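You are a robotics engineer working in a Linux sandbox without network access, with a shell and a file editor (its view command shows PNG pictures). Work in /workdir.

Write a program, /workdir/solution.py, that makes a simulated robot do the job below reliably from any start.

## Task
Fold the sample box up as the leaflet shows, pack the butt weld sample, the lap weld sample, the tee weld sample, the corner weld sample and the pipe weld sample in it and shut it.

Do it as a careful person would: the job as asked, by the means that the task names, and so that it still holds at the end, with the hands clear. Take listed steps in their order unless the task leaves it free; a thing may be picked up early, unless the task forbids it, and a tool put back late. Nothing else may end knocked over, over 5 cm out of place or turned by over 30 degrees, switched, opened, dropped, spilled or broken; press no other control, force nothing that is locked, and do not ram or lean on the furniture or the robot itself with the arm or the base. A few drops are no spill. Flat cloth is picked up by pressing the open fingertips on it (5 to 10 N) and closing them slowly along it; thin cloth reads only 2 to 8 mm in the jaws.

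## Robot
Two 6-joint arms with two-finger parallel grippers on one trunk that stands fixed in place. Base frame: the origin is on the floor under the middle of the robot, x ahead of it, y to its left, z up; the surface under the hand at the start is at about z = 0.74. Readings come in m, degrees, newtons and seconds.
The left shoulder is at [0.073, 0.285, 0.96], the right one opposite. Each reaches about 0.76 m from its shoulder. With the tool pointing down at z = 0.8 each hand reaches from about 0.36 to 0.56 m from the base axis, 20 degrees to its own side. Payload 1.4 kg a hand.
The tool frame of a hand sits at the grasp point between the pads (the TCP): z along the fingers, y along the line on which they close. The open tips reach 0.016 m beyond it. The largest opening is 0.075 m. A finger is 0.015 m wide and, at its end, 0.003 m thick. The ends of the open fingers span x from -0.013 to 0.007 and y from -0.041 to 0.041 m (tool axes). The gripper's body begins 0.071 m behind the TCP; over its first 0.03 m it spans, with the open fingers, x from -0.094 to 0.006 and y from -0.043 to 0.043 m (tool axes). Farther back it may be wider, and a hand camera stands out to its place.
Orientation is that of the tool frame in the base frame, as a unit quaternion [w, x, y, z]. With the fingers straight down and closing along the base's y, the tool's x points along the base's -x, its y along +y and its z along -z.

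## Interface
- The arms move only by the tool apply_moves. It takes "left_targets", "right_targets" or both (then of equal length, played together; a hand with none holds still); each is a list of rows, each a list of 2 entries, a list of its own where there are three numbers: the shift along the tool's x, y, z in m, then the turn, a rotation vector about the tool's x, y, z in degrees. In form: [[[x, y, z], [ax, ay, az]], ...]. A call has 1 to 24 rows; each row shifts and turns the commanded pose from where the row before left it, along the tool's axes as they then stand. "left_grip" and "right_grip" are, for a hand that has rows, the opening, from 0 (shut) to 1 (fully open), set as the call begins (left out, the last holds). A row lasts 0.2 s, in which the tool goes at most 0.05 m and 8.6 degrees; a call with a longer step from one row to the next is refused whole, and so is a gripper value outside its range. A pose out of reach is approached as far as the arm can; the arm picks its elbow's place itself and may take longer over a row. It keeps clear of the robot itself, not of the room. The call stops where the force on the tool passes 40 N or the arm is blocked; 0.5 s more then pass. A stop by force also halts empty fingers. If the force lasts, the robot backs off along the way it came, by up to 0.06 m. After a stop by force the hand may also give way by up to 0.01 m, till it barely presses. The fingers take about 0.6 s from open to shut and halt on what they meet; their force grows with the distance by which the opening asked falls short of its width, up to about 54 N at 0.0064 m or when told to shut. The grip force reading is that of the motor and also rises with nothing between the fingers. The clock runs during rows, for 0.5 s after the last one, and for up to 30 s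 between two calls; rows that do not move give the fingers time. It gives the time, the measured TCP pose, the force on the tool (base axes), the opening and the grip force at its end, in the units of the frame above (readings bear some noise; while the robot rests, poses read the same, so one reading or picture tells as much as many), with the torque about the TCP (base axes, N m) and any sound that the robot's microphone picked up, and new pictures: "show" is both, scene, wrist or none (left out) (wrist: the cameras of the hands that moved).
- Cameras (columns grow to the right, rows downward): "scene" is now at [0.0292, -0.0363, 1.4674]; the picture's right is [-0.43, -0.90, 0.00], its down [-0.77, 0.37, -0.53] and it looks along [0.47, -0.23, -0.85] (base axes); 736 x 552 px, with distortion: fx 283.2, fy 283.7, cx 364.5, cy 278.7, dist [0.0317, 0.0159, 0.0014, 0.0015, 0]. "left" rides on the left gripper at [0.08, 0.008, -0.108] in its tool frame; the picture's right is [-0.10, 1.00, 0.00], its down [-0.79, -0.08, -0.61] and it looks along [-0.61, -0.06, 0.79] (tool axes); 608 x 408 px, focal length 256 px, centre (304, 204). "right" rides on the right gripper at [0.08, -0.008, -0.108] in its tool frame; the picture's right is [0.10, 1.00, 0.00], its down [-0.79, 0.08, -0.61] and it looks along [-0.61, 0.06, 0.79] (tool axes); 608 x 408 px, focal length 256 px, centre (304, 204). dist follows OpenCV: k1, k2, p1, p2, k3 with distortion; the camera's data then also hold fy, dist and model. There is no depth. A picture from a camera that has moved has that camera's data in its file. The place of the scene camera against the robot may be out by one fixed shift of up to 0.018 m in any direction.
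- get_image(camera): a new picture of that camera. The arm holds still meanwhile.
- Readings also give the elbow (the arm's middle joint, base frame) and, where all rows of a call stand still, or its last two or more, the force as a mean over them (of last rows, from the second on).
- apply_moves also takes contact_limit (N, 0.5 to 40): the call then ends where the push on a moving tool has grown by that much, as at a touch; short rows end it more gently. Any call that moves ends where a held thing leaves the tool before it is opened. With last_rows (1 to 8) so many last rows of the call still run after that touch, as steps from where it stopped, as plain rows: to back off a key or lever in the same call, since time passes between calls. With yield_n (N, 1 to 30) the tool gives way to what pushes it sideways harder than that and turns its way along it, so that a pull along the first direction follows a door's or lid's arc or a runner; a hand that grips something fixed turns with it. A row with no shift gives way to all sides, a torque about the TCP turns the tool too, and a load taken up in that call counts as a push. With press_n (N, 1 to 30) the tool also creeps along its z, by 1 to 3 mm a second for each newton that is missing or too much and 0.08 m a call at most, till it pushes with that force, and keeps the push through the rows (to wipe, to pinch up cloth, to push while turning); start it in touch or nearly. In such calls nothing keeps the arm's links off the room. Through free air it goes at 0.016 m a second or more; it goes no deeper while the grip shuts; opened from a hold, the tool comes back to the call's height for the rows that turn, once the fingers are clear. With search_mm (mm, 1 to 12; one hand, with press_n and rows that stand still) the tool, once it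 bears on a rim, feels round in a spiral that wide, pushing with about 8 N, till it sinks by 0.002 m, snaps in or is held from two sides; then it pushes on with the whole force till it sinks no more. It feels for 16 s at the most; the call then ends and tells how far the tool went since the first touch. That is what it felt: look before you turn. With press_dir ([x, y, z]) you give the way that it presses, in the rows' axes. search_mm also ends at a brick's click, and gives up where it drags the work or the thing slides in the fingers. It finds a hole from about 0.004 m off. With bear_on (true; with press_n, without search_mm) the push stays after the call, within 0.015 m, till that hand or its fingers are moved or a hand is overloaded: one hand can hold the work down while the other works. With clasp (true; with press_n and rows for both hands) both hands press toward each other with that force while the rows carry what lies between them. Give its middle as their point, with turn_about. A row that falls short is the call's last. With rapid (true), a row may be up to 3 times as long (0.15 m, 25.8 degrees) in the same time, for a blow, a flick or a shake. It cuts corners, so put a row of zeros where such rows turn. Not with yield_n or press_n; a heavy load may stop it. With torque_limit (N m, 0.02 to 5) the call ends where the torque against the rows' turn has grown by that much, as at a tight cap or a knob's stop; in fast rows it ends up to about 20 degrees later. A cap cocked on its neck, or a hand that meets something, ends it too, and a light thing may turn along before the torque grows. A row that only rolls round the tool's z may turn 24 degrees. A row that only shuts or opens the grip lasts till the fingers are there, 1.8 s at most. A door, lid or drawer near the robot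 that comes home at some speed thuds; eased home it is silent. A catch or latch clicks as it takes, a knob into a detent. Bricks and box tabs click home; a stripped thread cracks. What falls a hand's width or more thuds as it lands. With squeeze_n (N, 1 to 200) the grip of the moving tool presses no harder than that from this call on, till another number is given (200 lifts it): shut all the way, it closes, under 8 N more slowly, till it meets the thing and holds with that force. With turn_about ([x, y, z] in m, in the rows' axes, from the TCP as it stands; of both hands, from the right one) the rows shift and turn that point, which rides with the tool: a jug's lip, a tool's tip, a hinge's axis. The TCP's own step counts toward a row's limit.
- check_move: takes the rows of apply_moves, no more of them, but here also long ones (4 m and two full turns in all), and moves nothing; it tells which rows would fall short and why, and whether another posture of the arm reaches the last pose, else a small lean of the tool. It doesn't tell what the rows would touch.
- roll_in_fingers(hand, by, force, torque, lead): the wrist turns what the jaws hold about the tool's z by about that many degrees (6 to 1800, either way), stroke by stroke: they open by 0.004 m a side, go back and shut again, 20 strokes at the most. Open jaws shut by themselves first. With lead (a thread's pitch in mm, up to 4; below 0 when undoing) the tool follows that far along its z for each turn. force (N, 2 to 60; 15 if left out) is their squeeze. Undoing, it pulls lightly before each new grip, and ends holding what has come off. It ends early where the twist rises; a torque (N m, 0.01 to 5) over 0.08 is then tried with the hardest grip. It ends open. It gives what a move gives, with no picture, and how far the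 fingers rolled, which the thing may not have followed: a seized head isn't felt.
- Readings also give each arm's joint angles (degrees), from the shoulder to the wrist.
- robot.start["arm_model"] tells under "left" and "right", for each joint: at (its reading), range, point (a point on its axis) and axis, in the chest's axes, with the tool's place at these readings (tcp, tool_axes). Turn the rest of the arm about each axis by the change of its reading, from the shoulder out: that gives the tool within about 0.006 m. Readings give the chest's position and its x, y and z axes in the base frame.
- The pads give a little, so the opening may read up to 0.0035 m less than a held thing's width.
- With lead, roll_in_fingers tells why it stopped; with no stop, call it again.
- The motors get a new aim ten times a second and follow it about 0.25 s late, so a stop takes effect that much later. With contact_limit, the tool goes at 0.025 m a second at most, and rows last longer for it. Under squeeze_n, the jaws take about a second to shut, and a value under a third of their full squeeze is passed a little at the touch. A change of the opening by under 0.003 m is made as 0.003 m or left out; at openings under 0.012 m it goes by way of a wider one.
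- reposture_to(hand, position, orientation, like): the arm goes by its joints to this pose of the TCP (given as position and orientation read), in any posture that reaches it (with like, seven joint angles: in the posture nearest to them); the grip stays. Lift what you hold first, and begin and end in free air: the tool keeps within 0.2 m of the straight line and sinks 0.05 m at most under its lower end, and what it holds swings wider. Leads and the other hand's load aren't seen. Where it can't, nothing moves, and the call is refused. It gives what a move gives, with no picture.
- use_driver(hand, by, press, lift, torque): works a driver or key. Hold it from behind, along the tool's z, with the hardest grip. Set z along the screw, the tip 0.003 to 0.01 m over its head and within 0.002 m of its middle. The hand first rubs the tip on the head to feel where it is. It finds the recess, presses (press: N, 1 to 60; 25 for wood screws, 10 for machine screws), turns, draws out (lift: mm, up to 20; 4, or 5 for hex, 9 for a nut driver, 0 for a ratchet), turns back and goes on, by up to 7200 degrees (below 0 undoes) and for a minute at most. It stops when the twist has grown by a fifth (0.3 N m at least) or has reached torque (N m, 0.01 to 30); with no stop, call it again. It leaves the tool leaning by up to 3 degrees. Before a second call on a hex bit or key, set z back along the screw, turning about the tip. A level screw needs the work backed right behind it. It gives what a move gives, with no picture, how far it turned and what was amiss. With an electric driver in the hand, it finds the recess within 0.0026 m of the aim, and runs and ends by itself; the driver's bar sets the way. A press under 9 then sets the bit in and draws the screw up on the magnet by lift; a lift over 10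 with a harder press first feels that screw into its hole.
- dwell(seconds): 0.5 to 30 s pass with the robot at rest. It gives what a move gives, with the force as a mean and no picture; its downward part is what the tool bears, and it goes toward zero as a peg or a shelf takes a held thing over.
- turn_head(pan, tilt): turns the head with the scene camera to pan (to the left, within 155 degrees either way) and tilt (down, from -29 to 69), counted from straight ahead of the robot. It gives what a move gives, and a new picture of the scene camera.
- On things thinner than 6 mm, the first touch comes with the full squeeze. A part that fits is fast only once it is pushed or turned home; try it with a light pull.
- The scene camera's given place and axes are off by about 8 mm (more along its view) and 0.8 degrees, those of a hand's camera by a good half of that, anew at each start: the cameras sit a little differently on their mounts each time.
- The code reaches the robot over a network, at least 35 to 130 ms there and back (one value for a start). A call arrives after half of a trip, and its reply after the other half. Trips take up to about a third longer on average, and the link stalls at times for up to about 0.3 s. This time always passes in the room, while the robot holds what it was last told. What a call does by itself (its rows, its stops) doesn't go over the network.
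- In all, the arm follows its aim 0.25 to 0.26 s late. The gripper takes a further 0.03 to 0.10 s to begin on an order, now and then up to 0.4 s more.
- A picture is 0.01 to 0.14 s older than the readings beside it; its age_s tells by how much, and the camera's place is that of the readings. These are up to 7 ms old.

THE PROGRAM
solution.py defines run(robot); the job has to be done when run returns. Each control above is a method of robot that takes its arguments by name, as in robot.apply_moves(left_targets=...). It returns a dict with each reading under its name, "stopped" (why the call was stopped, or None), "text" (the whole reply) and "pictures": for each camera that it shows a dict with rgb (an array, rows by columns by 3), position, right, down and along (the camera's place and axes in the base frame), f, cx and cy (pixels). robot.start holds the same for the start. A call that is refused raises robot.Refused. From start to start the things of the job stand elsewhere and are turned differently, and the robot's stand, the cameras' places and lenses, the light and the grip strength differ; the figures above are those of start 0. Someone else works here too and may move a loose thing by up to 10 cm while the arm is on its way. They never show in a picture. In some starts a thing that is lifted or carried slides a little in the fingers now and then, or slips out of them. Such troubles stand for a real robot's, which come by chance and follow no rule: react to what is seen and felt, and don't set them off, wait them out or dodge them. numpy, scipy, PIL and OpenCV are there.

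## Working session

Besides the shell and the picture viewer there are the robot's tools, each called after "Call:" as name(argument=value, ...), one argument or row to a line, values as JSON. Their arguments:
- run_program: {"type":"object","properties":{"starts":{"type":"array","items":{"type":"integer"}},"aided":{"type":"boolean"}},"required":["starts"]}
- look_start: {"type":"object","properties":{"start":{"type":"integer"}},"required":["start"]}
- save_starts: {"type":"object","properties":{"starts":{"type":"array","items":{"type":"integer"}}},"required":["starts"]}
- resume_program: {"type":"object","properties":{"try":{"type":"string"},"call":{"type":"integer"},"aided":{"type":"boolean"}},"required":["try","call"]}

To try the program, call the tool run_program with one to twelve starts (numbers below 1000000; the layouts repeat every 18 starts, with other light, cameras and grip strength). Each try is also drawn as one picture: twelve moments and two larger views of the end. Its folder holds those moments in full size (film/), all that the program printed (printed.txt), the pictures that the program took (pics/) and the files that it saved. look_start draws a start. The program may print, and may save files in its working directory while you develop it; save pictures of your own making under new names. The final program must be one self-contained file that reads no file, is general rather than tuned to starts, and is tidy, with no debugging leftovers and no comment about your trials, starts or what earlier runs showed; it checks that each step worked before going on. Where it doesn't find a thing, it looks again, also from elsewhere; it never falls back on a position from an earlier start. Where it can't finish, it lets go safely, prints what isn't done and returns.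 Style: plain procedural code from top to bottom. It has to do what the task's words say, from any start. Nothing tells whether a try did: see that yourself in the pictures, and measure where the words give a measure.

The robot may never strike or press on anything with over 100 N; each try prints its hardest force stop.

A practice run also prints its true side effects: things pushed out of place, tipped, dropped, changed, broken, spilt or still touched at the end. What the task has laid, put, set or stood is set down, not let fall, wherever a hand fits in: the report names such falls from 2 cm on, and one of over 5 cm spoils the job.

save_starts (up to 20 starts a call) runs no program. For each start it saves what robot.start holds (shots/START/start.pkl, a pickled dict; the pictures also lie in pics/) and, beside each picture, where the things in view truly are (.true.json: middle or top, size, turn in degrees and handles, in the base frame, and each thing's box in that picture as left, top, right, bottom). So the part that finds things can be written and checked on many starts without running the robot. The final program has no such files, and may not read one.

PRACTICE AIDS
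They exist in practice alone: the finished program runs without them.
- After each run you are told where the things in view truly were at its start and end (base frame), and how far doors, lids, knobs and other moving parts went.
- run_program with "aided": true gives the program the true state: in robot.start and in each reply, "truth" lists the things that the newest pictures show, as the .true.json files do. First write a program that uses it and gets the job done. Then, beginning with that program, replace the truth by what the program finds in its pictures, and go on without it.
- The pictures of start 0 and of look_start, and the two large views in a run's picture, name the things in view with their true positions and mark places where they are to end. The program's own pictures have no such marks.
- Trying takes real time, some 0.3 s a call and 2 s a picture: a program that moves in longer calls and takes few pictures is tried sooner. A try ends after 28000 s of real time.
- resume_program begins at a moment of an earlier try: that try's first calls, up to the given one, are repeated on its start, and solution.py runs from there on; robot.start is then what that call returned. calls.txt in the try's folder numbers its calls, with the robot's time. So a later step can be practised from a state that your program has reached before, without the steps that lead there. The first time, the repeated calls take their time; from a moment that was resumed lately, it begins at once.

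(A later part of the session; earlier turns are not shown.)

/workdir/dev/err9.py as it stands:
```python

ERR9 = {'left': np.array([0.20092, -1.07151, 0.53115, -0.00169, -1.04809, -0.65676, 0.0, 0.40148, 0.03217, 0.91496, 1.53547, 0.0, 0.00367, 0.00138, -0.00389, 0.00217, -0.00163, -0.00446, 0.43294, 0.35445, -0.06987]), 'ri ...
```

Call:
run_program(
  starts=[9,16],
  aided=true,
)

```text
start 9: the program ran to its end; ended at 1045 s after 413 calls; force stops 0; side effects: none; picture: runs/055_start9/film.png
truly, at the start (base frame, m): sample box middle [0.332, 0.153, 0.741], turned 178.0 degrees; butt weld sample middle [0.486, -0.196, 0.754], turned 4.0 degrees; sample box inside top [0.331, 0.151, 0.743], turned 178.0 degrees; lap weld sample middle [0.457, -0.309, 0.758], turned 74.0 degrees; tee weld sample middle [0.312, -0.214, 0.752], turned -38.0 degrees; corner weld sample middle [0.583, -0.265, 0.762], turned -3.0 degrees; pipe weld sample middle [0.293, -0.288, 0.752], turned 67.0 degrees; sample box lid flap middle [0.319, -0.134, 0.741], turned to 0.0 degrees (shut 90.0, open 0.0); sample box right back ear middle [0.209, 0.058, 0.741], turned to 0.0 degrees (shut 90.0, open 0.0); sample box back wall middle [0.327, 0.052, 0.741], turned to -0.0 degrees (shut 90.0, open 0.0); sample box right lid wing middle [0.216, -0.042, 0.741], turned to 0.0 degrees (shut 90.0, open 0.0); sample box right side middle [0.214, 0.158, 0.741], turned to -0.0 degrees (shut 90.0, open 0.0); sample box lid middle [0.323, -0.043, 0.741], turned to 0.0 degrees (shut 90.0, open 0.0); sample box left back ear middle [0.445, 0.048, 0.741], turned to 0.0 degrees (shut 90.0, open 0.0); sample box left lid wing middle [0.43, -0.051, 0.741], turned to 0.0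 degrees (shut 90.0, open 0.0); sample box right front ear middle [0.218, 0.258, 0.741], turned to -0.0 degrees (shut 90.0, open 0.0)
truly, at the end (base frame, m): sample box middle [0.347, 0.225, 0.741], turned 174.0 degrees; butt weld sample middle [0.345, 0.222, 0.751], turned -5.0 degrees; sample box inside top [0.347, 0.223, 0.743], turned 174.0 degrees; lap weld sample middle [0.389, 0.19, 0.751], turned 175.0 degrees; tee weld sample middle [0.393, 0.25, 0.755], turned 84.0 degrees; corner weld sample middle [0.295, 0.261, 0.755], turned 84.0 degrees; pipe weld sample middle [0.296, 0.202, 0.755], turned 127.0 degrees; sample box wall top middle [0.354, 0.296, 0.795], turned to 85.0 degrees (shut 90.0, open 0.0); sample box lid middle [0.338, 0.129, 0.851], turned to 48.4 degrees (shut 90.0, open 0.0); sample box right lid wing middle [0.251, 0.158, 0.851], turned to 83.2 degrees (shut 90.0, open 0.0); sample box front wall middle [0.354, 0.299, 0.768], turned to 89.5 degrees (shut 90.0, open 0.0); sample box inner wall middle [0.354, 0.292, 0.769], turned to 94.2 degrees (shut 90.0, open 0.0); sample box lid flap middle [0.34, 0.159, 0.931], turned to 48.3 degrees (shut 90.0, open 0.0); sample box right side middle [0.256, 0.234, 0.768], turned to 91.2 degrees (shut 90.0, open 0.0); sample box back wall middle [0.338, 0.135, 0.762], turned to 50.9 degrees (shut 90.0, open 0.0); sample box right back ear middle [0.279, 0.16, 0.767], turned to 88.2 degrees (shut 90.0, open 0.0)
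truly, parts that move: sample box lid flap turns from 90 (shut) to 0 (open) degrees: 0 at the start, -18.5 to 104.3 on the way, 48.3 at the end; sample box right back ear turns from 90 (shut) to 0 (open) degrees: 0 at the start, -12.5 to 145.9 on the way, 88.2 at the end; sample box back wall turns from 90 (shut) to 0 (open) degrees: -0 at the start, -1.5 to 90.5 on the way, 50.9 at the end; sample box right lid wing turns from 90 (shut) to 0 (open) degrees: 0 at the start, 0 to 145.1 on the way, 83.2 at the end; sample box right side turns from 90 (shut) to 0 (open) degrees: -0 at the start, -0 to 140.7 on the way, 91.2 at the end; sample box lid turns from 90 (shut) to 0 (open) degrees: 0 at the start, -2.8 to 85.7 on the way, 48.4 at the end; sample box left back ear turns from 90 (shut) to 0 (open) degrees: 0 at the start, -21.6 to 142.4 on the way, 87.3 at the end; sample box left lid wing turns from 90 (shut) to 0 (open) degrees: 0 at the start, 0 to 150.1 on the way, 83.2 at the end
.5] F=[ 0.8  1.4 -0.3] w=0.0003 m=27
      r tip=[ -0.6 -22.   83.3] aim=[  0. -19.  79.] rot=[-0.3  0.2 -0.2] F=[-1.9 -3.6  4. ] w=0.0 m=59
[in] #404 t=1014 box=(346,156,-6.9) err=(-1,-69,-0.9) frontW=88 top=70/85 innerW=106/94 backW=69/59 lid=36/59 flap=55/48 Fside=87 Fwing=80/83 Ffe=84/90 Fbe=81/87 Nside=93 Nwing=85 Nfe=88 Nbe=81/88
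      l tip=[-5.8 49.8 60.3] aim=[ 0. 57. 60.] rot=[-1.7  1.1 -0.6] F=[-0.1  0.3 -0.3] w=0.0003 m=27
      r tip=[ -2.7 -27.3  57.9] aim=[ -0. -16.  70.] rot=[-2.6  1.2 -0.2] F=[-1.2 -3.7  4.7] w=0.0 m=59
[off] #405 t=1016 box=(346,156,-6.9) err=(-1,-69,-0.9) frontW=88 top=70/85 innerW=106/94 backW=69/59 lid=36/59 flap=55/48 Fside=87 Fwing=80/83 Ffe=84/90 Fbe=81/87 Nside=93 Nwing=85 Nfe=88 Nbe=81/88
      l tip=[  1.7 111.7  75.4] aim=[  0. 110.  75.] rot=[ 0.  -0.3  0.1] F=[-0.9 -1.2  0.3] w=0.0003 m=29
      r tip=[ -2.8 -29.5  52.6] aim=[ -0. -16.  70.] rot=[-3.5  0.9 -0.3] F=[ 0.1 -2.   3.8] w=0.0 m=59
[shut] #406 t=1017 box=(346,156,-6.9) err=(-1,-69,-0.9) frontW=88 top=70/85 innerW=106/94 backW=69/51 lid=36/50 flap=55/48 Fside=87 Fwing=80/83 Ffe=84/90 Fbe=81/87 Nside=93 Nwing=85 Nfe=88 Nbe=81/88
      l tip=[  1.7 111.8  75.4] aim=[  0. 110.  75.] rot=[ 0.  -0.4  0.2] F=[-1.  -1.   0.2] w=0.0003 m=29
      r tip=[-14.5 -55.9   6.4] aim=[ -0. -14.  59.] rot=[-10.6   2.6  -0.9] F=[ 0.6 -0.3  0.3] w=0.0 m=59
[r BAD 21/0.08] #411 t=1036 box=(346,156,-6.9) err=(-1,-69,-0.9) frontW=88 top=70/85 innerW=106/94 backW=69/51 lid=36/48 flap=55/48 Fside=87 Fwing=80/83 Ffe=84/90 Fbe=81/87 Nside=93 Nwing=85 Nfe=88 Nbe=81/88
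[r BAD 19/0.21] #412 t=1041 box=(346,156,-6.9) err=(-1,-69,-0.9) frontW=88 top=70/85 innerW=106/94 backW=69/51 lid=36/48 flap=55/48 Fside=87 Fwing=80/83 Ffe=84/90 Fbe=81/87 Nside=93 Nwing=85 Nfe=88 Nbe=81/88
[r ok 74/0.32] #413 t=1045 box=(344,164,-8.9) err=(-3,-61,-2.9) frontW=88 top=70/85 innerW=106/94 backW=72/51 lid=40/48 flap=55/48 Fside=87 Fwing=80/83 Ffe=84/90 Fbe=81/87 Nside=93 Nwing=85 Nfe=88 Nbe=81/88
Traceback (most recent call last):
  File "solution.py", line 1800, in run
    job(tape)
    ~~~^^^^^^
  File "solution.py", line 1667, in run
    shut_box()
    ~~~~~~~~^^
  File "solution.py", line 1653, in shut_box
    see_to("shut the lid", shut_lid, lambda: lid_bend() >= 173, "right", LID_STATES)
    ~~~~~~^^^^^^^^^^^^^^^^^^^^^^^^^^^^^^^^^^^^^^^^^^^^^^^^^^^^^^^^^^^^^^^^^^^^^^^^^^
  File "solution.py", line 1067, in see_to
    raise RuntimeError(f"could not {what}")
RuntimeError: could not shut the lid

start 16: the program ran to its end; ended at 1022 s after 428 calls; force stops 2, the hardest at 40 N; side effects: none; picture: runs/055_start16/film.png
truly, at the start (base frame, m): sample box middle [0.29, 0.104, 0.742], turned -178.0 degrees; butt weld sample middle [0.501, -0.141, 0.748], turned 129.0 degrees; sample box inside top [0.29, 0.102, 0.743], turned -178.0 degrees; lap weld sample middle [0.273, -0.221, 0.75], turned 156.0 degrees; tee weld sample middle [0.563, -0.362, 0.762], turned -113.0 degrees; corner weld sample middle [0.386, -0.313, 0.758], turned -40.0 degrees; pipe weld sample middle [0.348, -0.184, 0.755], turned 122.0 degrees; sample box back wall middle [0.293, 0.003, 0.742], turned to -0.0 degrees (shut 90.0, open 0.0); sample box right back ear middle [0.175, 0.001, 0.742], turned to 0.0 degrees (shut 90.0, open 0.0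); sample box right side middle [0.172, 0.101, 0.742], turned to 0.0 degrees (shut 90.0, open 0.0); sample box lid flap middle [0.299, -0.183, 0.741], turned to -0.1 degrees (shut 90.0, open 0.0); sample box lid middle [0.296, -0.092, 0.741], turned to 0.0 degrees (shut 90.0, open 0.0); sample box left back ear middle [0.411, 0.007, 0.742], turned to 0.0 degrees (shut 90.0, open 0.0); sample box left side middle [0.408, 0.107, 0.742], turned to -0.0 degrees (shut 90.0, open 0.0); sample box right lid wing middle [0.189, -0.099, 0.742], turned to 0.0 degrees (shut 90.0, open 0.0); sample box front wall middle [0.287, 0.205, 0.742], turned to 0.0 degrees (shut 90.0, open 0.0)
truly, at the end (base frame, m): sample box middle [0.34, 0.126, 0.741], turned 175.0 degrees; sample box wall top middle [0.346, 0.197, 0.795], turned to 79.8 degrees (shut 90.0, open 0.0); sample box front wall middle [0.346, 0.2, 0.768], turned to 89.6 degrees (shut 90.0, open 0.0); sample box inner wall middle [0.346, 0.193, 0.77], turned to 99.4 degrees (shut 90.0, open 0.0); sample box lid flap middle [0.345, 0.189, 0.766], turned to 84.8 degrees (shut 90.0, open 0.0); sample box right side middle [0.249, 0.134, 0.768], turned to 89.8 degrees (shut 90.0, open 0.0); sample box right lid wing middle [0.252, 0.129, 0.771], turned to 88.1 degrees (shut 90.0, open 0.0); sample box lid middle [0.34, 0.119, 0.791], turned to 95.0 degrees (shut 90.0, open 0.0); locking pin middle [0.489, 0.224, 0.769], turned 1.0 degrees; sample box left side middle [0.431, 0.119, 0.768], turned to 89.8 degrees (shut 90.0, open 0.0); clamp nut middle [0.52, 0.532, 0.762], turned -90.0 degrees; sample box back wall middle [0.334, 0.051, 0.768], turned to 87.8 degrees (shut 90.0, open 0.0); case lid middle [0.62, 0.288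, 0.794], turned to -0.0 degrees (shut 0.0, open 102.0); near case catch middle [0.55, 0.147, 0.77], turned to 50.0 degrees (shut 0.0, open 50.0); steel case middle [0.606, 0.283, 0.765], turned 0.0 degrees; clamp nut middle [0.595, 0.532, 0.762], turned -90.0 degrees
truly, parts that move: sample box back wall turns from 90 (shut) to 0 (open) degrees: -0 at the start, -1.5 to 90.5 on the way, 87.8 at the end; sample box right back ear turns from 90 (shut) to 0 (open) degrees: 0 at the start, -10.9 to 145.8 on the way, 89.5 at the end; sample box right side turns from 90 (shut) to 0 (open) degrees: 0 at the start, 0 to 141.4 on the way, 89.8 at the end; sample box lid flap turns from 90 (shut) to 0 (open) degrees: -0.1 at the start, -18.2 to 105.2 on the way, 84.8 at the end; sample box lid turns from 90 (shut) to 0 (open) degrees: 0 at the start, -2.9 to 95 on the way, 95 at the end; sample box left back ear turns from 90 (shut) to 0 (open) degrees: 0 at the start, -22.1 to 139.2 on the way, 90 at the end; sample box left side turns from 90 (shut) to 0 (open) degrees: -0 at the start, -0 to 145.9 on the way, 89.8 at the end; sample box right lid wing turns from 90 (shut) to 0 (open) degrees: 0 at the start, 0 to 146.7 on the way, 88.1 at the end
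-1.3 -21.7  76.7] aim=[ -0. -19.  79.] rot=[-1.1  0.5  0.2] F=[-2.1 -2.7  3. ] w=0.0 m=64
[flap] #417 t=987 box=(338,129,-4.4) err=(-3,0,0.6) frontW=88 top=70/80 innerW=107/100 backW=16/89 lid=0/72 flap=56/89 Fside=84/89 Fwing=90 Ffe=83/90 Fbe=80/90 Nside=88 Nwing=87 Nfe=87/90 Nbe=83/90
      l tip=[-3.6 64.8 71.5] aim=[ 0. 67. 70.] rot=[-0.5  0.8 -0. ] F=[0.1 2.9 1. ] w=0.0 m=27
      r tip=[ -1.3 -22.3  74.6] aim=[ -0. -19.  79.] rot=[-1.3  0.4  0.2] F=[-1.2 -4.3  1.5] w=0.0 m=64
[flap] #418 t=989 box=(338,129,-4.4) err=(-3,0,0.6) frontW=88/90 top=70/80 innerW=107/100 backW=16/89 lid=0/72 flap=56/91 Fside=84/89 Fwing=90 Ffe=83/90 Fbe=80/90 Nside=88 Nwing=87 Nfe=87/90 Nbe=83/90
      l tip=[ 7.2 62.5 71.6] aim=[ 0. 56. 67.] rot=[-0.  -1.9  1.2] F=[ 0.9 10.1  2.5] w=0.0 m=27
      r tip=[ -1.2 -22.3  74.6] aim=[ -0. -19.  79.] rot=[-1.3  0.4  0.2] F=[-0.4 -6.3  5.6] w=0.0 m=64
[in] #419 t=990 box=(338,129,-4.4) err=(-2,3,0.6) frontW=88 top=70/80 innerW=107/100 backW=16/87 lid=0/86 flap=56/99 Fside=84/89 Fwing=90 Ffe=83/90 Fbe=80/90 Nside=88 Nwing=87 Nfe=87/90 Nbe=83/89
      l tip=[-3.2 56.7 57.2] aim=[ 0. 57. 60.] rot=[ 0.4  0.1 -0.2] F=[0.6 3.8 2.7] w=0.0 m=27
      r tip=[ -1.8 -23.6  61.8] aim=[ -0. -16.  70.] rot=[-2.4  0.5  0.1] F=[ 0.8 -1.9  6. ] w=0.0 m=63
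[off] #420 t=993 box=(338,129,-4.4) err=(-2,3,0.6) frontW=88 top=70/80 innerW=107/99 backW=16/88 lid=0/91 flap=56/89 Fside=84/89 Fwing=90 Ffe=83/90 Fbe=80/90 Nside=88 Nwing=87 Nfe=87/90 Nbe=83/89
      l tip=[ -0.5 109.   74.9] aim=[ -0. 110.  75.] rot=[-0.2  0.1 -0.1] F=[-0.9 -1.7  0.3] w=0.0 m=27
      r tip=[ -1.8 -22.6  57.5] aim=[ -0. -16.  70.] rot=[-2.6  0.1  0.1] F=[0.2 0.3 2.8] w=0.0 m=63
[shut] #421 t=994 box=(338,129,-4.4) err=(-2,3,0.6) frontW=88 top=70/80 innerW=107/99 backW=16/88 lid=0/95 flap=56/85 Fside=84/90 Fwing=90 Ffe=83/90 Fbe=80/90 Nside=88 Nwing=87 Nfe=87/90 Nbe=83/89
      l tip=[ -0.6 109.1  74.9] aim=[ -0. 110.  75.] rot=[-0.2  0.1 -0.1] F=[-1.   0.   0.2] w=0.0 m=27
      r tip=[ -2.3 -23.1  51.2] aim=[  0. -14.  59.] rot=[-2.7 -0.2  0.1] F=[ 0.5 -1.3 12.7] w=0.0 m=63
[r BAD 94/0.28] #426 t=1012 box=(338,129,-4.4) err=(-2,3,0.6) frontW=88 top=70/80 innerW=107/99 backW=16/88 lid=0/95 flap=56/85 Fside=84/90 Fwing=90 Ffe=83/90 Fbe=80/90 Nside=88 Nwing=87 Nfe=87/90 Nbe=83/90
[r ok 73/0.43] #427 t=1017 box=(332,120,-4.4) err=(-8,-6,0.6) frontW=88 top=70/80 innerW=107/99 backW=88 lid=90/95 flap=86 Fside=89 Fwing=90 Ffe=83/90 Fbe=80/90 Nside=98/90 Nwing=87 Nfe=87/90 Nbe=83/90
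```

```bash
cd /workdir/src; grep -nE "pick|down|samples|: |!!|heard" ../runs/055_start9/printed.txt | cut -c1-200; awk '/\[ready\]/{f=1} f' ../runs/055_start9/printed.txt | sed -E 's/ Fside.*//' | head -50 | cut -c1-200
```

```text
2:  samples edge -0.429 tee(309,-213,0,y144,q0.85)~3 pipe(291,-287,0,y0,q0.81)~3 corner(582,-263,7,y0,q0.80)~2 butt(483,-194,4,y102,q0.72)~3 lap(456,-305,10,y162,q0.72)~4
3:  pick #41 tee(315,-212,0,y144,q0.93)~7 {'tilt': 20.0, 'width': 0.035, 'short': 0.0, 'heading': 324.0}
4:  down #46 [ 0.378 -0.243  0.74 ] 374 20
5:  samples edge -0.429 tee(378,-243,0,y14,q0.93)~6 pipe(291,-287,0,y0,q0.81)~3 corner(582,-263,7,y0,q0.80)~2 butt(483,-194,4,y102,q0.72)~3 lap(456,-305,10,y162,q0.72)~4
29:heard 207 click, click
39:  pick #266 tee(372,-245,0,y12,q0.73)~2 {'tilt': 20.0, 'width': 0.035, 'short': 0.0, 'heading': 12.0}
41:  down #272 [0.393 0.15  0.743] 88 20
42:  pick #278 corner(581,-265,8,y0,q0.81)~5 {'tilt': 20.0, 'width': 0.0272, 'short': 0.0, 'heading': 0.0}
44:  down #284 [0.293 0.154 0.743] 87 18
45:  pick #290 lap(455,-308,10,y162,q0.78)~4 {'tilt': 20.0, 'width': 0.0357, 'short': 0.0, 'heading': 342.0}
47:  down #296 [0.39  0.094 0.743] 88 18
48:  pick #302 pipe(292,-290,0,y0,q0.81)~3 {'tilt': 20.0, 'width': 0.0323, 'short': 0.0, 'heading': 30.0}
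51:  down #309 [0.294 0.095 0.743] 88 18
52:  pick #318 butt(487,-191,4,y108,q0.62)~11 {'tilt': 20.0, 'width': 0.0279, 'short': 0.0, 'heading': 108.0}
54:  down #324 [0.344 0.126 0.743] 88 18
55:  samples edge -0.429
159:    see_to("shut the lid", shut_lid, lambda: lid_bend() >= 173, "right", LID_STATES)
163:RuntimeError: could not shut the lid
[ready] #336 t=837 box=(343,129,-2.2) err=(4,2,-0.2) frontW=88 top=70/80 innerW=106/99 backW=19/90 lid=0/65 flap=55/59
      l tip=[-0.9 93.3 81.9] aim=[-0. 95. 83.] rot=[ 0.2  0.6 -0.4] F=[ 1.1  1.2 -0.6] w=0.0003 m=27
      r tip=[  0.1 -21.4  79.6] aim=[ -0. -19.  79.] rot=[-0.3  0.3 -0.1] F=[-1.6 -2.8  2.8] w=0.0 m=64
[flap] #337 t=839 box=(343,129,-2.2) err=(4,2,-0.2) frontW=88 top=70/80 innerW=106/99 backW=19/90 lid=0/65 flap=55/66
      l tip=[-4.5 76.6 75. ] aim=[-0. 78. 77.] rot=[-0.2  1.   0. ] F=[-0.1  3.4 -2.4] w=0.0 m=27
      r tip=[  0.1 -21.3  79.5] aim=[ -0. -19.  79.] rot=[-0.3  0.3 -0.1] F=[-0.4 -5.4  4.8] w=0.0 m=64
[flap] #338 t=841 box=(343,129,-2.2) err=(4,2,-0.2) frontW=88 top=70/80 innerW=106/99 backW=19/90 lid=0/65 flap=55/84
      l tip=[-4.7 65.3 66.3] aim=[ 0. 67. 70.] rot=[-0.1  0.9 -0.1] F=[-0.5  3.5 -1.7] w=0.0 m=27
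      r tip=[  0.1 -21.4  79.6] aim=[ -0. -19.  79.] rot=[-0.4  0.4 -0.2] F=[-1.1 -5.4  6.3] w=0.0 m=64
[flap] #339 t=843 box=(343,129,-2.2) err=(4,2,-0.2) frontW=88 top=70/80 innerW=106/99 backW=19/90 lid=0/64 flap=55/100
      l tip=[-4.5 54.4 63. ] aim=[-0. 56. 67.] rot=[ 0.1  0.8 -0.6] F=[ 1.   3.8 -4. ] w=0.0 m=27
      r tip=[  0.  -21.4  80.1] aim=[ -0. -19.  79.] rot=[-0.4  0.5 -0.1] F=[-1.9 -6.7  6.4] w=0.0 m=64
[in] #340 t=845 box=(343,129,-2.2) err=(4,2,-0.2) frontW=88 top=70/80 innerW=106/99 backW=19/90 lid=0/67 flap=55/100
      l tip=[-5. 55. 57.] aim=[-0. 57. 60.] rot=[ 0.2  0.8 -0.6] F=[0.1 2.1 2.7] w=0.0 m=27
      r tip=[ -0.2 -21.2  76.5] aim=[  0. -16.  70.] rot=[-0.4  0.3 -0.1] F=[-0.7 -5.7 11.6] w=0.0 m=64
[off] #341 t=847 box=(343,129,-2.2) err=(3,-3,0.8) frontW=88 top=70/80 innerW=106/99 backW=19/90 lid=0/83 flap=55/48
      l tip=[  1.4 112.6  72.6] aim=[ -0. 110.  75.] rot=[ 0.7  0.3 -0.1] F=[-1.3  0.2  0.2] w=0.0003 m=27
      r tip=[ -0.1 -15.5  61.9] aim=[  0. -16.  70.] rot=[-0.3 -0.2 -0. ] F=[1.  1.1 3.2] w=0.0 m=64
[shut] #342 t=848 box=(343,129,-2.2) err=(3,-3,0.8) frontW=88 top=70/80 innerW=106/99 backW=19/90 lid=0/86 flap=55/38
      l tip=[  1.4 112.6  72.6] aim=[ -0. 110.  75.] rot=[ 0.7  0.3 -0.1] F=[-0.9 -0.1  0. ] w=0.0003 m=27
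      r tip=[ -0.3 -16.5  57.5] aim=[ -0. -14.  59.] rot=[-0.9 -0.4  0. ] F=[ 0.  -1.  12.2] w=0.0 m=64
[r ok 142/0.49] #347 t=866 box=(344,133,-2.7) err=(4,1,0.3) frontW=88 top=70/80 innerW=106/99 backW=49 lid=52 flap=55/48
[ready] #356 t=888 box=(344,133,-2.7) err=(1,-33,-0.7) frontW=88 top=70/84 innerW=106/95 backW=49/70 lid=52/56 flap=55/48
      l tip=[-1.5 93.6 82.6] aim=[ 0. 95. 83.] rot=[ 0.3  0.4 -0.3] F=[0.7 1.2 0.4] w=0.0003 m=27
      r tip=[  2.2 -14.8 110.1] aim=[ -0. -19.  79.] rot=[3.3 0.8 0.4] F=[-1.7 -6.9 10.9] w=0.0 m=64
[flap] #357 t=890 box=(344,133,-2.7) err=(1,-33,-0.7) frontW=88 top=70/84 innerW=106/95 backW=49/72 lid=52/56 flap=55/48
      l tip=[-4.4 73.8 77.5] aim=[-0. 78. 77.] rot=[-0.5  1.3 -0.3] F=[ 0.4  0.9 -1. ] w=0.0003 m=27
      r tip=[  2.4 -12.  109.6] aim=[ -0. -19.  79.] rot=[3.8 0.6 0.3] F=[-1.8 -6.6 10.5] w=0.0 m=64
[flap] #358 t=891 box=(344,133,-2.7) err=(1,-33,-0.7) frontW=88 top=70/84 innerW=106/95 backW=49/73 lid=52/56 flap=55/48
      l tip=[-7.1 61.  71.2] aim=[ 0. 67. 70.] rot=[-1.   1.8 -0.6] F=[-0.   0.6  1. ] w=0.0003 m=27
      r tip=[  2.3 -10.5 109.1] aim=[ -0. -19.  79.] rot=[4.1 0.5 0.3] F=[-2.4 -5.5  9.9] w=0.0 m=64
[flap] #359 t=893 box=(344,133,-2.7) err=(1,-33,-0.7) frontW=88 top=70/84 innerW=106/95 backW=49/73 lid=52/56 flap=55/48
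      l tip=[-7.6 48.5 69.7] aim=[-0. 56. 67.] rot=[-1.7  2.  -0.5] F=[ 2.4  0.4 -1.2] w=0.0003 m=27
      r tip=[  2.3  -8.8 108.7] aim=[ -0. -19.  79.] rot=[4.3 0.2 0.5] F=[-1.6 -4.9  8.9] w=0.0 m=64
[in] #360 t=895 box=(344,133,-2.7) err=(1,-34,-0.7) frontW=88 top=70/84 innerW=106/95 backW=49/73 lid=52/56 flap=55/48
      l tip=[-11.6  49.9  59.7] aim=[ 0. 57. 60.] rot=[-1.5  2.1 -1.1] F=[0.2 0.1 0.6] w=0.0003 m=27
      r tip=[  1.9  -5.2 106.2] aim=[ -0. -16.  70.] rot=[5.1 0.4 0.9] F=[-1.4 -6.6 16.2] w=0.0 m=64
[off] #361 t=897 box=(344,133,-2.7) err=(1,-34,-0.7) frontW=88 top=70/84 innerW=106/95 backW=49/78 lid=52/56 flap=55/48
      l tip=[  2.7 111.2  75. ] aim=[ -0. 110.  75.] rot=[-0.2 -0.1  0.2] F=[-0.7 -0.8  0.8] w=0.0003 m=27
      r tip=[  2.    0.1 104.1] aim=[ -0. -16.  70.] rot=[ 6.1 -0.2  1.3] F=[-2.1 -3.9 13.1] w=0.0 m=64
[shut] #362 t=899 box=(344,133,-2.7) err=(1,-34,-0.7) frontW=88 top=70/84 innerW=106/95 backW=49/80 lid=52/57 flap=55/48
      l tip=[  2.7 111.4  74.9] aim=[ -0. 110.  75.] rot=[-0.2 -0.1  0.2] F=[ 0.2 -1.1  0.5] w=0.0003 m=27
      r tip=[ 1.8  3.7 99.9] aim=[ -0. -14.  59.] rot=[ 6.9 -0.1  1.7] F=[-2.6 -3.8 21.2] w=0.0 m=64
[r BAD 39/0.13] #367 t=917 box=(344,133,-2.7) err=(1,-33,-0.7) frontW=88 top=70/84 innerW=106/95 backW=49/64 lid=52/55 flap=55/48
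[r BAD 29/0.23] #368 t=922 box=(344,133,-2.7) err=(1,-33,-0.7) frontW=88 top=70/84 innerW=106/95 backW=49/64 lid=52/55 flap=55/48
[r ok 105/0.46] #369 t=926 box=(349,146,-3.9) err=(6,-20,-1.9) frontW=88 top=70/84 innerW=106/95 backW=81/64 lid=38/55 flap=55/48
[ready] #378 t=947 box=(349,146,-3.9) err=(4,-51,-0.9) frontW=88 top=70/85 innerW=106/94 backW=81/62 lid=38/57 flap=55/48
      l tip=[-3.6 92.9 80.8] aim=[ 0. 95. 83.] rot=[ 0.5  0.9 -0.6] F=[ 0.9  1.8 -1.1] w=0.0003 m=27
      r tip=[ -1.6 -19.4  97.9] aim=[ -0. -19.  79.] rot=[1.2 0.9 0.2] F=[-1.6 -6.7  8.9] w=0.0 m=63
[flap] #379 t=949 box=(349,146,-3.9) err=(4,-51,-0.9) frontW=88 top=70/85 innerW=106/94 backW=81/63 lid=38/57 flap=55/48
```

View /workdir/runs/055_start16/film.png

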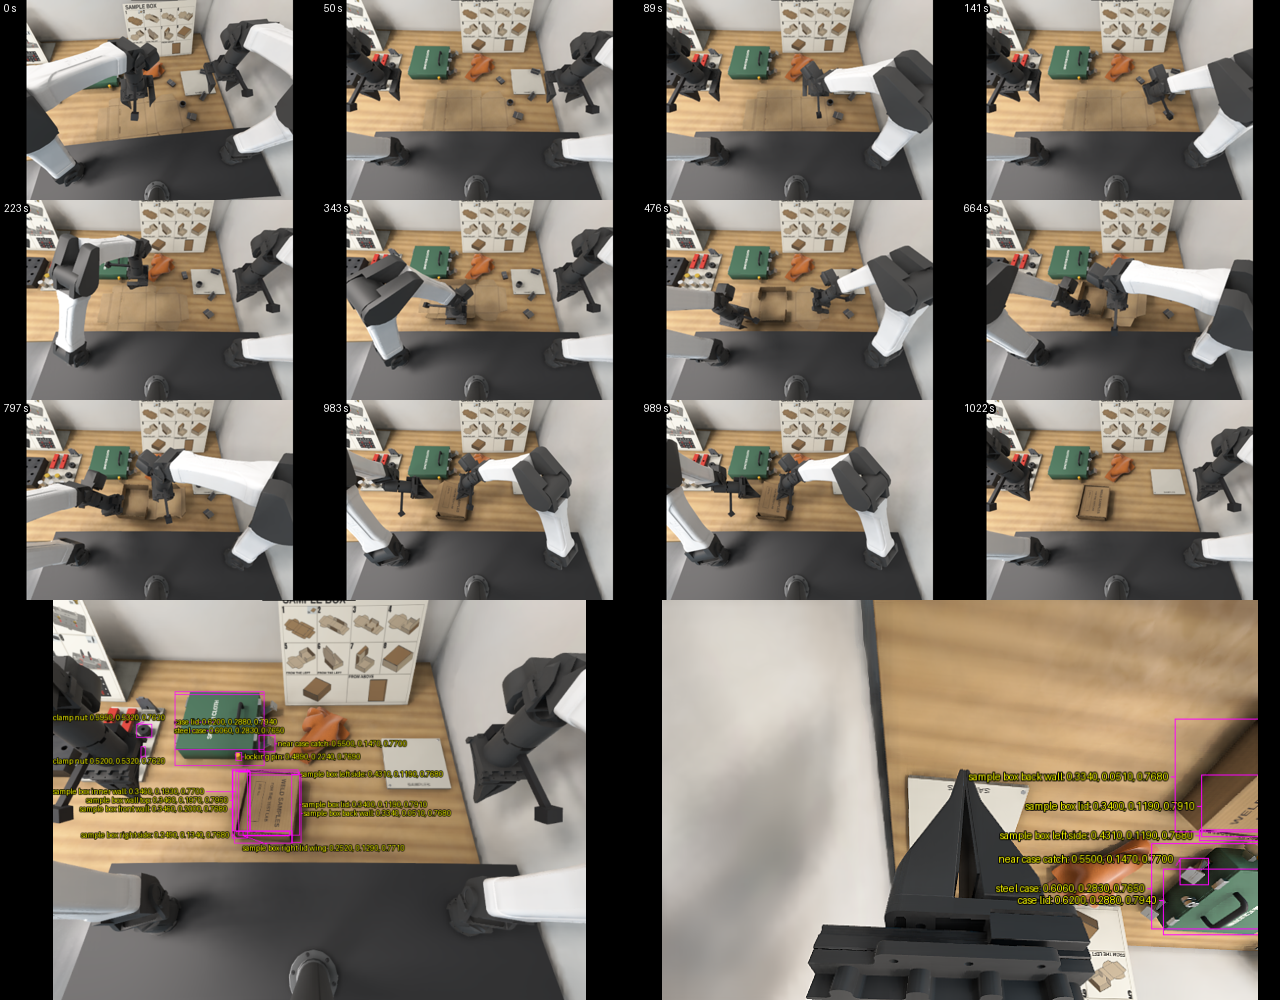

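```bash
cd /workdir/dev; cat tp.py; python3 tp.py 055_start9 336l 339l 341l 336r 339r 342r; cd ../src; cat v1.py w.py t8.py
```

```text
import pickle,json,glob,sys
from base import *
def tape(run):
    return pickle.load(open(f'/workdir/runs/{run}/tape.pkl','rb'))
def shots(run,names=('left','right')):
    st,calls=tape(run); out=[]
    for i,(n,r) in enumerate(calls):
        if isinstance(r,dict):
            for k,c in (r.get('pictures') or {}).items():
                if k in names: out.append((i+1,k,c,r))
    return out
def sheet(ims,cols,path,scale=1):
    ims=[cv2.resize(i,None,fx=scale,fy=scale,interpolation=cv2.INTER_AREA if scale<1 else cv2.INTER_CUBIC) if scale!=1 else i for i in ims]
    h=max(i.shape[0] for i in ims); w=max(i.shape[1] for i in ims)
    rows=(len(ims)+cols-1)//cols
    W=np.zeros((rows*h,cols*w,3),np.uint8)
    for k,i in enumerate(ims): W[k//cols*h:k//cols*h+i.shape[0],k%cols*w:k%cols*w+i.shape[1]]=i
    cv2.imwrite(path,W)
def bgr(c): return np.ascontiguousarray(c['rgb'][:,:,::-1])
def label(im,t): cv2.putText(im,str(t),(4,18),0,0.6,(0,0,255),2); return im
if __name__=='__main__':
    run=sys.argv[1]; sel=sys.argv[2:]
    sh=shots(run,('left','right','scene'))
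    ims=[label(bgr(c),f'{i}{k[0]}') for i,k,c,r in sh if f'{i}{k[0]}' in sel]
    if not ims: print(' '.join(f'{i}{k[0]}' for i,k,c,r in sh))
    else: sheet(ims,2 if len(ims)<=4 else 3,'/workdir/v/a.png',1 if len(ims)<=4 else 0.75)
exec(open('/workdir/src/w.py').read())
ims=[]
for arg in sys.argv[1:]:
    if 'start' in arg:
        run=arg; ts=truth_states(run); S.update(pickle.load(open(f'/workdir/runs/{run}/cal.pkl','rb'))); continue
    r,fr,ang=ts[int(arg[:-1])]; k={'l':'left','r':'right','s':'scene'}[arg[-1]]
    cam=camera(r,k); 
    f=slide_to_fit(cam,fr,ang,0.012,2); f=refine(cam,f,ang,[0.005,0.005,0.002,0.7,0.7,2],[],(0.003,0.002,0.0012))[0]
    ims.append(draw(cam,f,ang,1.0,arg))
sheet(ims,2 if len(ims)<=4 else 3,'/workdir/v/a.png',1 if len(ims)<=4 else 0.9)
import sys,glob,pickle,json,time,os
sys.path.insert(0,'/workdir/dev')
from tp import tape,shots,sheet,bgr,label
for f in sorted(glob.glob('/workdir/src/[a-n]_*.py')): exec(compile(open(f).read(),f,'exec'))
exec(open('/workdir/dev/err9.py').read())
def things(r=None):
    return {t["name"].replace("sample box ", "").replace("left","far").replace("right","near").replace("lid flap","flap").replace("lid wing","wing"): t for t in (r or S["last"]).get("truth", [])}
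def true_frame(r=None):
    T = things(r); t = T["sample box"]; yaw = t["yaw"] - 180
    if "lid" in T and abs(T.get("back wall", {}).get("now", 9)) < 3:
        d = np.array(T["lid"]["centre"]) - t["centre"]
        yaw = (yaw + ((np.degrees(np.arctan2(d[1], d[0])) + 90 - yaw + 180) % 360 - 180) * 0.7)
    return np.array([t["centre"][0], t["centre"][1], 0.74]), rot(UP, yaw)
def start(s):
    st=pickle.load(open(f'/workdir/shots/{s}/start.pkl','rb')); st['truth']=json.load(open(f'/workdir/shots/{s}/pics/000_scene.true.json'))['things']
    return st
def truth_states(run):
    st,calls=tape(run); ang={}; out={}; fr=None
    for i,(n,r) in enumerate(calls):
        if isinstance(r,dict) and r.get('pictures'):
            T=things(r); ang.update({n:t['now'] for n,t in T.items() if n in PANELS and 'now' in t})
            if 'sample box' in T: fr=true_frame(r)
            out[i+1]=(r,fr,dict(ang))
    return out
COL={0:(0,0,255),1:(255,0,255),2:(255,0,0),3:(0,255,0),4:(255,255,0)}
def draw(cam,frame,angles,k=1.2,tag=''):
    im=cv2.resize(bgr(cam),None,fx=k,fy=k,interpolation=cv2.INTER_CUBIC)
    sc=scan_marks(cam,frame,angles,0.002)
    for p,l,c in zip(sc['pixels'],sc['look'],sc['clear']):
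        if c: cv2.circle(im,tuple(np.int32(((p+0.5)*k-0.5)*16)),18,COL[l],-1,cv2.LINE_AA,4)
    return label(im,tag)
def camera(r,k):
    c=prepare(r['pictures'][k])
    return c if k=='scene' else hand_camera(k,r)
def diff(f,fr):
    d=1000*(f[0]-fr[0]); w=np.degrees(Rot.from_matrix(f[1]@fr[1].T).as_rotvec())
    return f"{d[0]:5.1f}{d[1]:6.1f}{d[2]:5.1f} y{w[2]:4.1f}"
exec(open('/workdir/src/w.py').read())
def test(run,calls,hand,choices,names):
    ts=truth_states(run); S.update(pickle.load(open(f'/workdir/runs/{run}/cal.pkl','rb')))
    for c in calls:
        r,fr,ang=ts[c]; S['last']=r; S['frame']=(fr[0]+[0.004,-0.004,0],fr[1]); S['angles']={**ang,**{n:30 for n in names}}
        t=time.time(); ok=see_box(hand,*choices)
        print(run,c,ok,diff(S['frame'],fr),[f"{S['angles'][n]:.0f}/{ang.get(n,0):.0f}" for n in names],f'{time.time()-t:.1f}s')
if __name__=='__main__':
    F=['front wall','wall top','inner wall']
    test('054_start16',(258,266,274,298),'left',[FRONT_STATES],F)
    test('054_start9',(198,205),'left',[FRONT_STATES],F)
    test('052_start9',(270,278,286),'left',[FRONT_STATES],F)
    for run in ('054_start16','054_start9'):
        pass
    test('054_start9',(137,),'left',[span('far back ear',-10,100)],['far back ear'])
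    test('054_start9',(146,),'left',[span('near back ear',-10,100)],['near back ear'])
    test('054_start9',(155,),'left',[span('far front ear',-10,100)],['far front ear'])
    test('054_start9',(163,),'left',[span('near front ear',-10,100)],['near front ear'])
    test('054_start9',(216,225,228,238,247),'right',[BACK_WALL,span('far wing',0,100),span('near wing',0,100),span('flap',-10,90)],['back wall','far wing','near wing','flap'])
```

View /workdir/v/a.png

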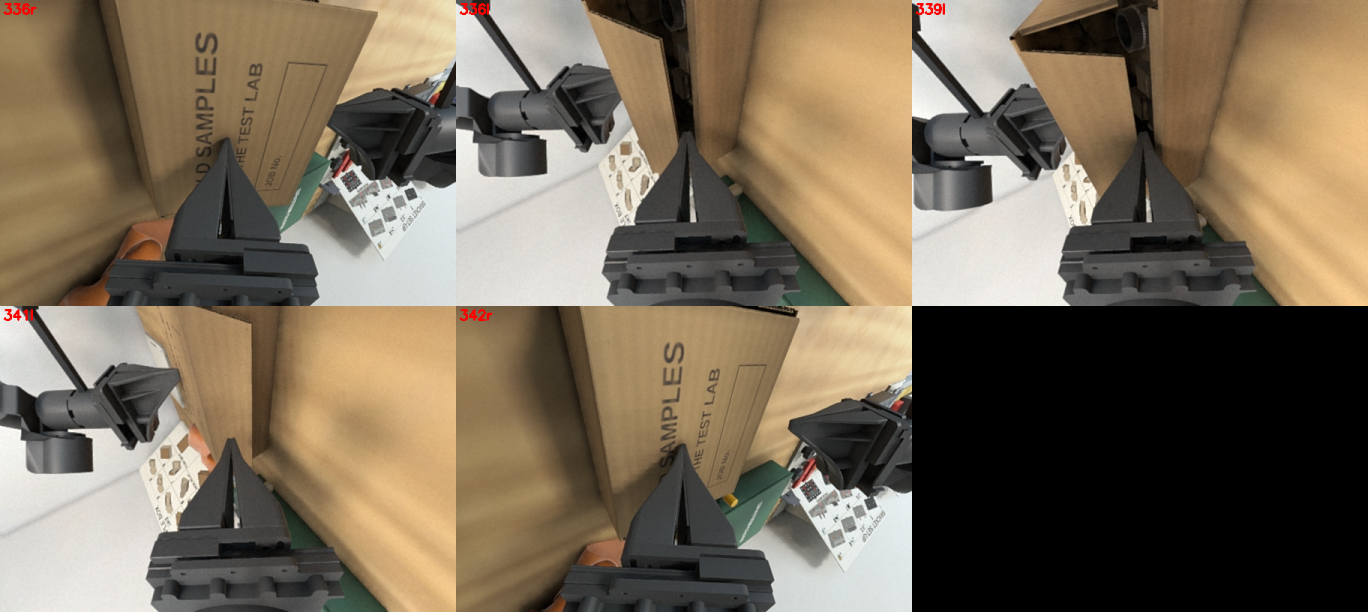

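```bash
cd /workdir/src; python3 v1.py 055_start16 426r 427r 055_start9 347r 336l; grep -nE "pick|down|samples|: |!!|heard" ../runs/055_start16/printed.txt | cut -c1-200; grep -E "^\[" ../runs/055_start16/printed.txt | head -75 | cut -c1-70 | awk 'NR%1==0' | cut -d' ' -f1-7 | paste - - | cut -c1-150
```

```text
2:  samples edge -0.429 lap(266,-221,0,y66,q1.02)~7 butt(491,-141,0,y42,q0.90)~10 tee(555,-358,10,y66,q0.74)~9 pipe(342,-182,0,y0,q0.71)~6 corner(383,-312,4,y144,q0.61)~4
3:  pick #40 lap(267,-221,0,y66,q0.67)~3 {'tilt': 20.0, 'width': 0.0358, 'short': 0.0, 'heading': 426.0}
4:!! 43 stopped in row 4 (right hand): the force on the tool passed its limit at 40 N (the readings are from after the stop); the commanded pose is now the measured one []
5:  down #46 [ 0.285 -0.276  0.74 ] 396 20
6:  pick #51 pipe(342,-183,0,y0,q0.84)~6 {'tilt': 20.0, 'width': 0.0323, 'short': 0.0, 'heading': 20.0}
7:  down #56 [ 0.459 -0.246  0.75 ] 10 20
8:  pick #61 butt(494,-139,0,y42,q0.95)~4 {'tilt': 20.0, 'width': 0.0278, 'short': 0.0, 'heading': 42.0}
9:  down #66 [ 0.534 -0.168  0.74 ] 372 20
10:  samples edge -0.429 lap(285,-276,0,y36,q0.67)~4 butt(534,-168,0,y12,q0.95)~4 tee(555,-358,10,y66,q0.74)~9 pipe(459,-246,10,y170,q0.84)~4 corner(383,-312,4,y144,q0.61)~4
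18:!! 106 stopped in row 3 (left hand): the force on the tool passed its limit at 40 N (the readings are from after the stop); the commanded pose is now the measured one []
40:heard 258 click, click
47:!! 295 None ["right hand out of reach, approached as far as the arm can: row 4 (row 4: the arm would meet the robot's body; short by 0.009 m and 4.0 degrees)"]
48:fold the near wing: a pose was out of reach
55:  pick #344 pipe(453,-248,10,y0,q0.74)~9 {'tilt': 20.0, 'width': 0.0323, 'short': 0.0, 'heading': 10.0}
57:  down #350 [0.393 0.15  0.743] 86 20
58:  pick #356 butt(530,-170,0,y12,q1.03)~3 {'tilt': 20.0, 'width': 0.0278, 'short': 0.0, 'heading': 12.0}
60:  down #362 [0.292 0.156 0.743] 86 18
61:  pick #369 lap(280,-280,0,y36,q0.96)~8 {'tilt': 12.0, 'width': 0.0358, 'short': 0.0, 'heading': 396.0}
63:  down #375 [0.383 0.094 0.743] 86 18
64:  pick #381 corner(379,-313,4,y138,q0.63)~3 {'tilt': 20.0, 'width': 0.0272, 'short': 0.0, 'heading': 318.0}
66:  down #388 [0.283 0.101 0.743] 86 18
67:  pick #396 tee(561,-350,10,y66,q0.69)~14 {'tilt': 12.0, 'width': 0.0349, 'short': 0.0, 'heading': 246.0}
69:  down #403 [0.335 0.126 0.743] 86 18
70:  samples edge -0.429
[cal] #30 t=93 box=(285,104,1.8) err=(-5,0,0.0)	[l ok 337/0.88] #80 t=196 box=(309,128,0.1) err=(-6,1,0.1)
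[l ok 348/0.91] #93 t=220 box=(318,137,0.4) err=(-6,0,-0.6)	[l ok 304/0.78] #94 t=223 box=(319,137,1.0) err=(-5,0,0.0)
[l ok 342/0.88] #101 t=240 box=(323,137,0.5) err=(-6,0,0.5)	[l ok 320/0.81] #102 t=242 box=(325,137,0.4) err=(-4,-0,0.4)
[l ok 335/0.88] #110 t=257 box=(313,137,0.5) err=(-5,1,0.5)	[l ok 307/0.79] #111 t=259 box=(313,135,0.5) err=(-5,-1,0.5)
[l ok 318/0.81] #118 t=274 box=(314,136,0.6) err=(-5,0,0.6)	[l ok 278/0.72] #119 t=276 box=(315,136,0.7) err=(-4,-0,0.7)
[l ok 265/0.71] #131 t=303 box=(361,144,1.3) err=(-5,1,0.3)	[l ok 242/0.80] #132 t=307 box=(362,143,0.8) err=(-4,0,-0.2)
[l ok 250/0.74] #139 t=321 box=(369,142,0.7) err=(-4,1,-0.3)	[l ok 221/0.73] #140 t=323 box=(368,142,0.6) err=(-5,1,-0.4)
[l ok 241/0.72] #147 t=338 box=(374,141,-0.3) err=(-4,0,-0.3)	[l ok 214/0.73] #148 t=340 box=(373,141,-0.4) err=(-5,0,-0.4)
[l ok 230/0.66] #157 t=359 box=(338,126,-0.1) err=(-5,2,-0.1)	[r ok 137/0.59] #159 t=368 box=(338,126,0.3) err=(-5,2,0.3)
[r ok 120/0.55] #168 t=387 box=(326,135,0.5) err=(-2,-0,-0.2)	[l ok 215/0.61] #172 t=399 box=(323,135,0.5) err=(-5,-0,-0.2)
[l ok 184/0.67] #181 t=425 box=(325,137,0.8) err=(-4,1,0.1)	[l ok 260/0.62] #190 t=448 box=(325,137,0.7) err=(-4,1,-0.0)
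[l ok 181/0.71] #199 t=471 box=(324,138,1.1) err=(-5,2,0.4)	[l ok 235/0.59] #208 t=494 box=(325,136,0.9) err=(-4,-0,0.0)
[l ok 196/0.60] #221 t=530 box=(352,139,-0.1) err=(-4,-0,0.9)	[l ok 171/0.58] #246 t=576 box=(338,140,0.3) err=(-7,-1,0.3)
[l ok 189/0.58] #254 t=592 box=(340,139,0.9) err=(-5,2,0.9)	[l ok 194/0.58] #261 t=607 box=(341,137,1.6) err=(-5,-1,-0.4)
[r ok 238/0.65] #272 t=636 box=(357,141,-7.9) err=(-3,-0,0.1)	[r BAD 102/0.33] #280 t=659 box=(357,141,-7.9) err=(-3,-1,0.1)
[r ok 232/0.62] #281 t=664 box=(357,142,-8.1) err=(-3,-0,-0.1)	[r ok 111/0.38] #289 t=685 box=(367,122,-11.1) err=(8,-19,-3.1)
[r ok 256/0.63] #292 t=692 box=(356,143,4.5) err=(-3,0,0.5)	[r ok 292/0.64] #306 t=721 box=(356,142,4.7) err=(-3,0,-0.3)
[r ok 223/0.58] #312 t=733 box=(361,138,3.8) err=(-1,-1,-0.2)	[r BAD 54/0.42] #321 t=760 box=(361,138,3.8) err=(-3,-3,-0.2)
[r ok 237/0.57] #322 t=765 box=(360,141,4.1) err=(-4,0,0.1)	[r ok 233/0.58] #331 t=790 box=(361,140,3.9) err=(-2,-1,-0.1)
[r ok 274/0.58] #338 t=802 box=(345,128,-3.2) err=(-2,0,0.8)	[r ok 178/0.65] #345 t=823 box=(341,129,-3.7) err=(-6,1,0.3)
[r ok 170/0.68] #357 t=850 box=(343,129,-3.9) err=(-4,1,0.1)	[r ok 154/0.65] #370 t=878 box=(337,130,-3.5) err=(-6,1,0.5)
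[r ok 159/0.66] #383 t=909 box=(337,130,-3.6) err=(-6,1,0.4)	[r ok 153/0.63] #398 t=946 box=(336,130,-4.2) err=(-5,1,0.8)
[r ok 221/0.53] #406 t=962 box=(338,129,-4.4) err=(-3,0,0.6)	[ready] #415 t=983 box=(338,129,-4.4) err=(-3,0,0.6) frontW=88 top=70/
[flap] #416 t=985 box=(338,129,-4.4) err=(-3,0,0.6) frontW=88 top=70/8	[flap] #417 t=987 box=(338,129,-4.4) err=(-3,0,0.6) frontW=88 top=70/8
[flap] #418 t=989 box=(338,129,-4.4) err=(-3,0,0.6) frontW=88/90 top=7	[in] #419 t=990 box=(338,129,-4.4) err=(-2,3,0.6) frontW=88 top=70/80
[off] #420 t=993 box=(338,129,-4.4) err=(-2,3,0.6) frontW=88 top=70/80	[shut] #421 t=994 box=(338,129,-4.4) err=(-2,3,0.6) frontW=88 top=70/8
[r BAD 94/0.28] #426 t=1012 box=(338,129,-4.4) err=(-2,3,0.6)	[r ok 73/0.43] #427 t=1017 box=(332,120,-4.4) err=(-8,-6,0.6)
```

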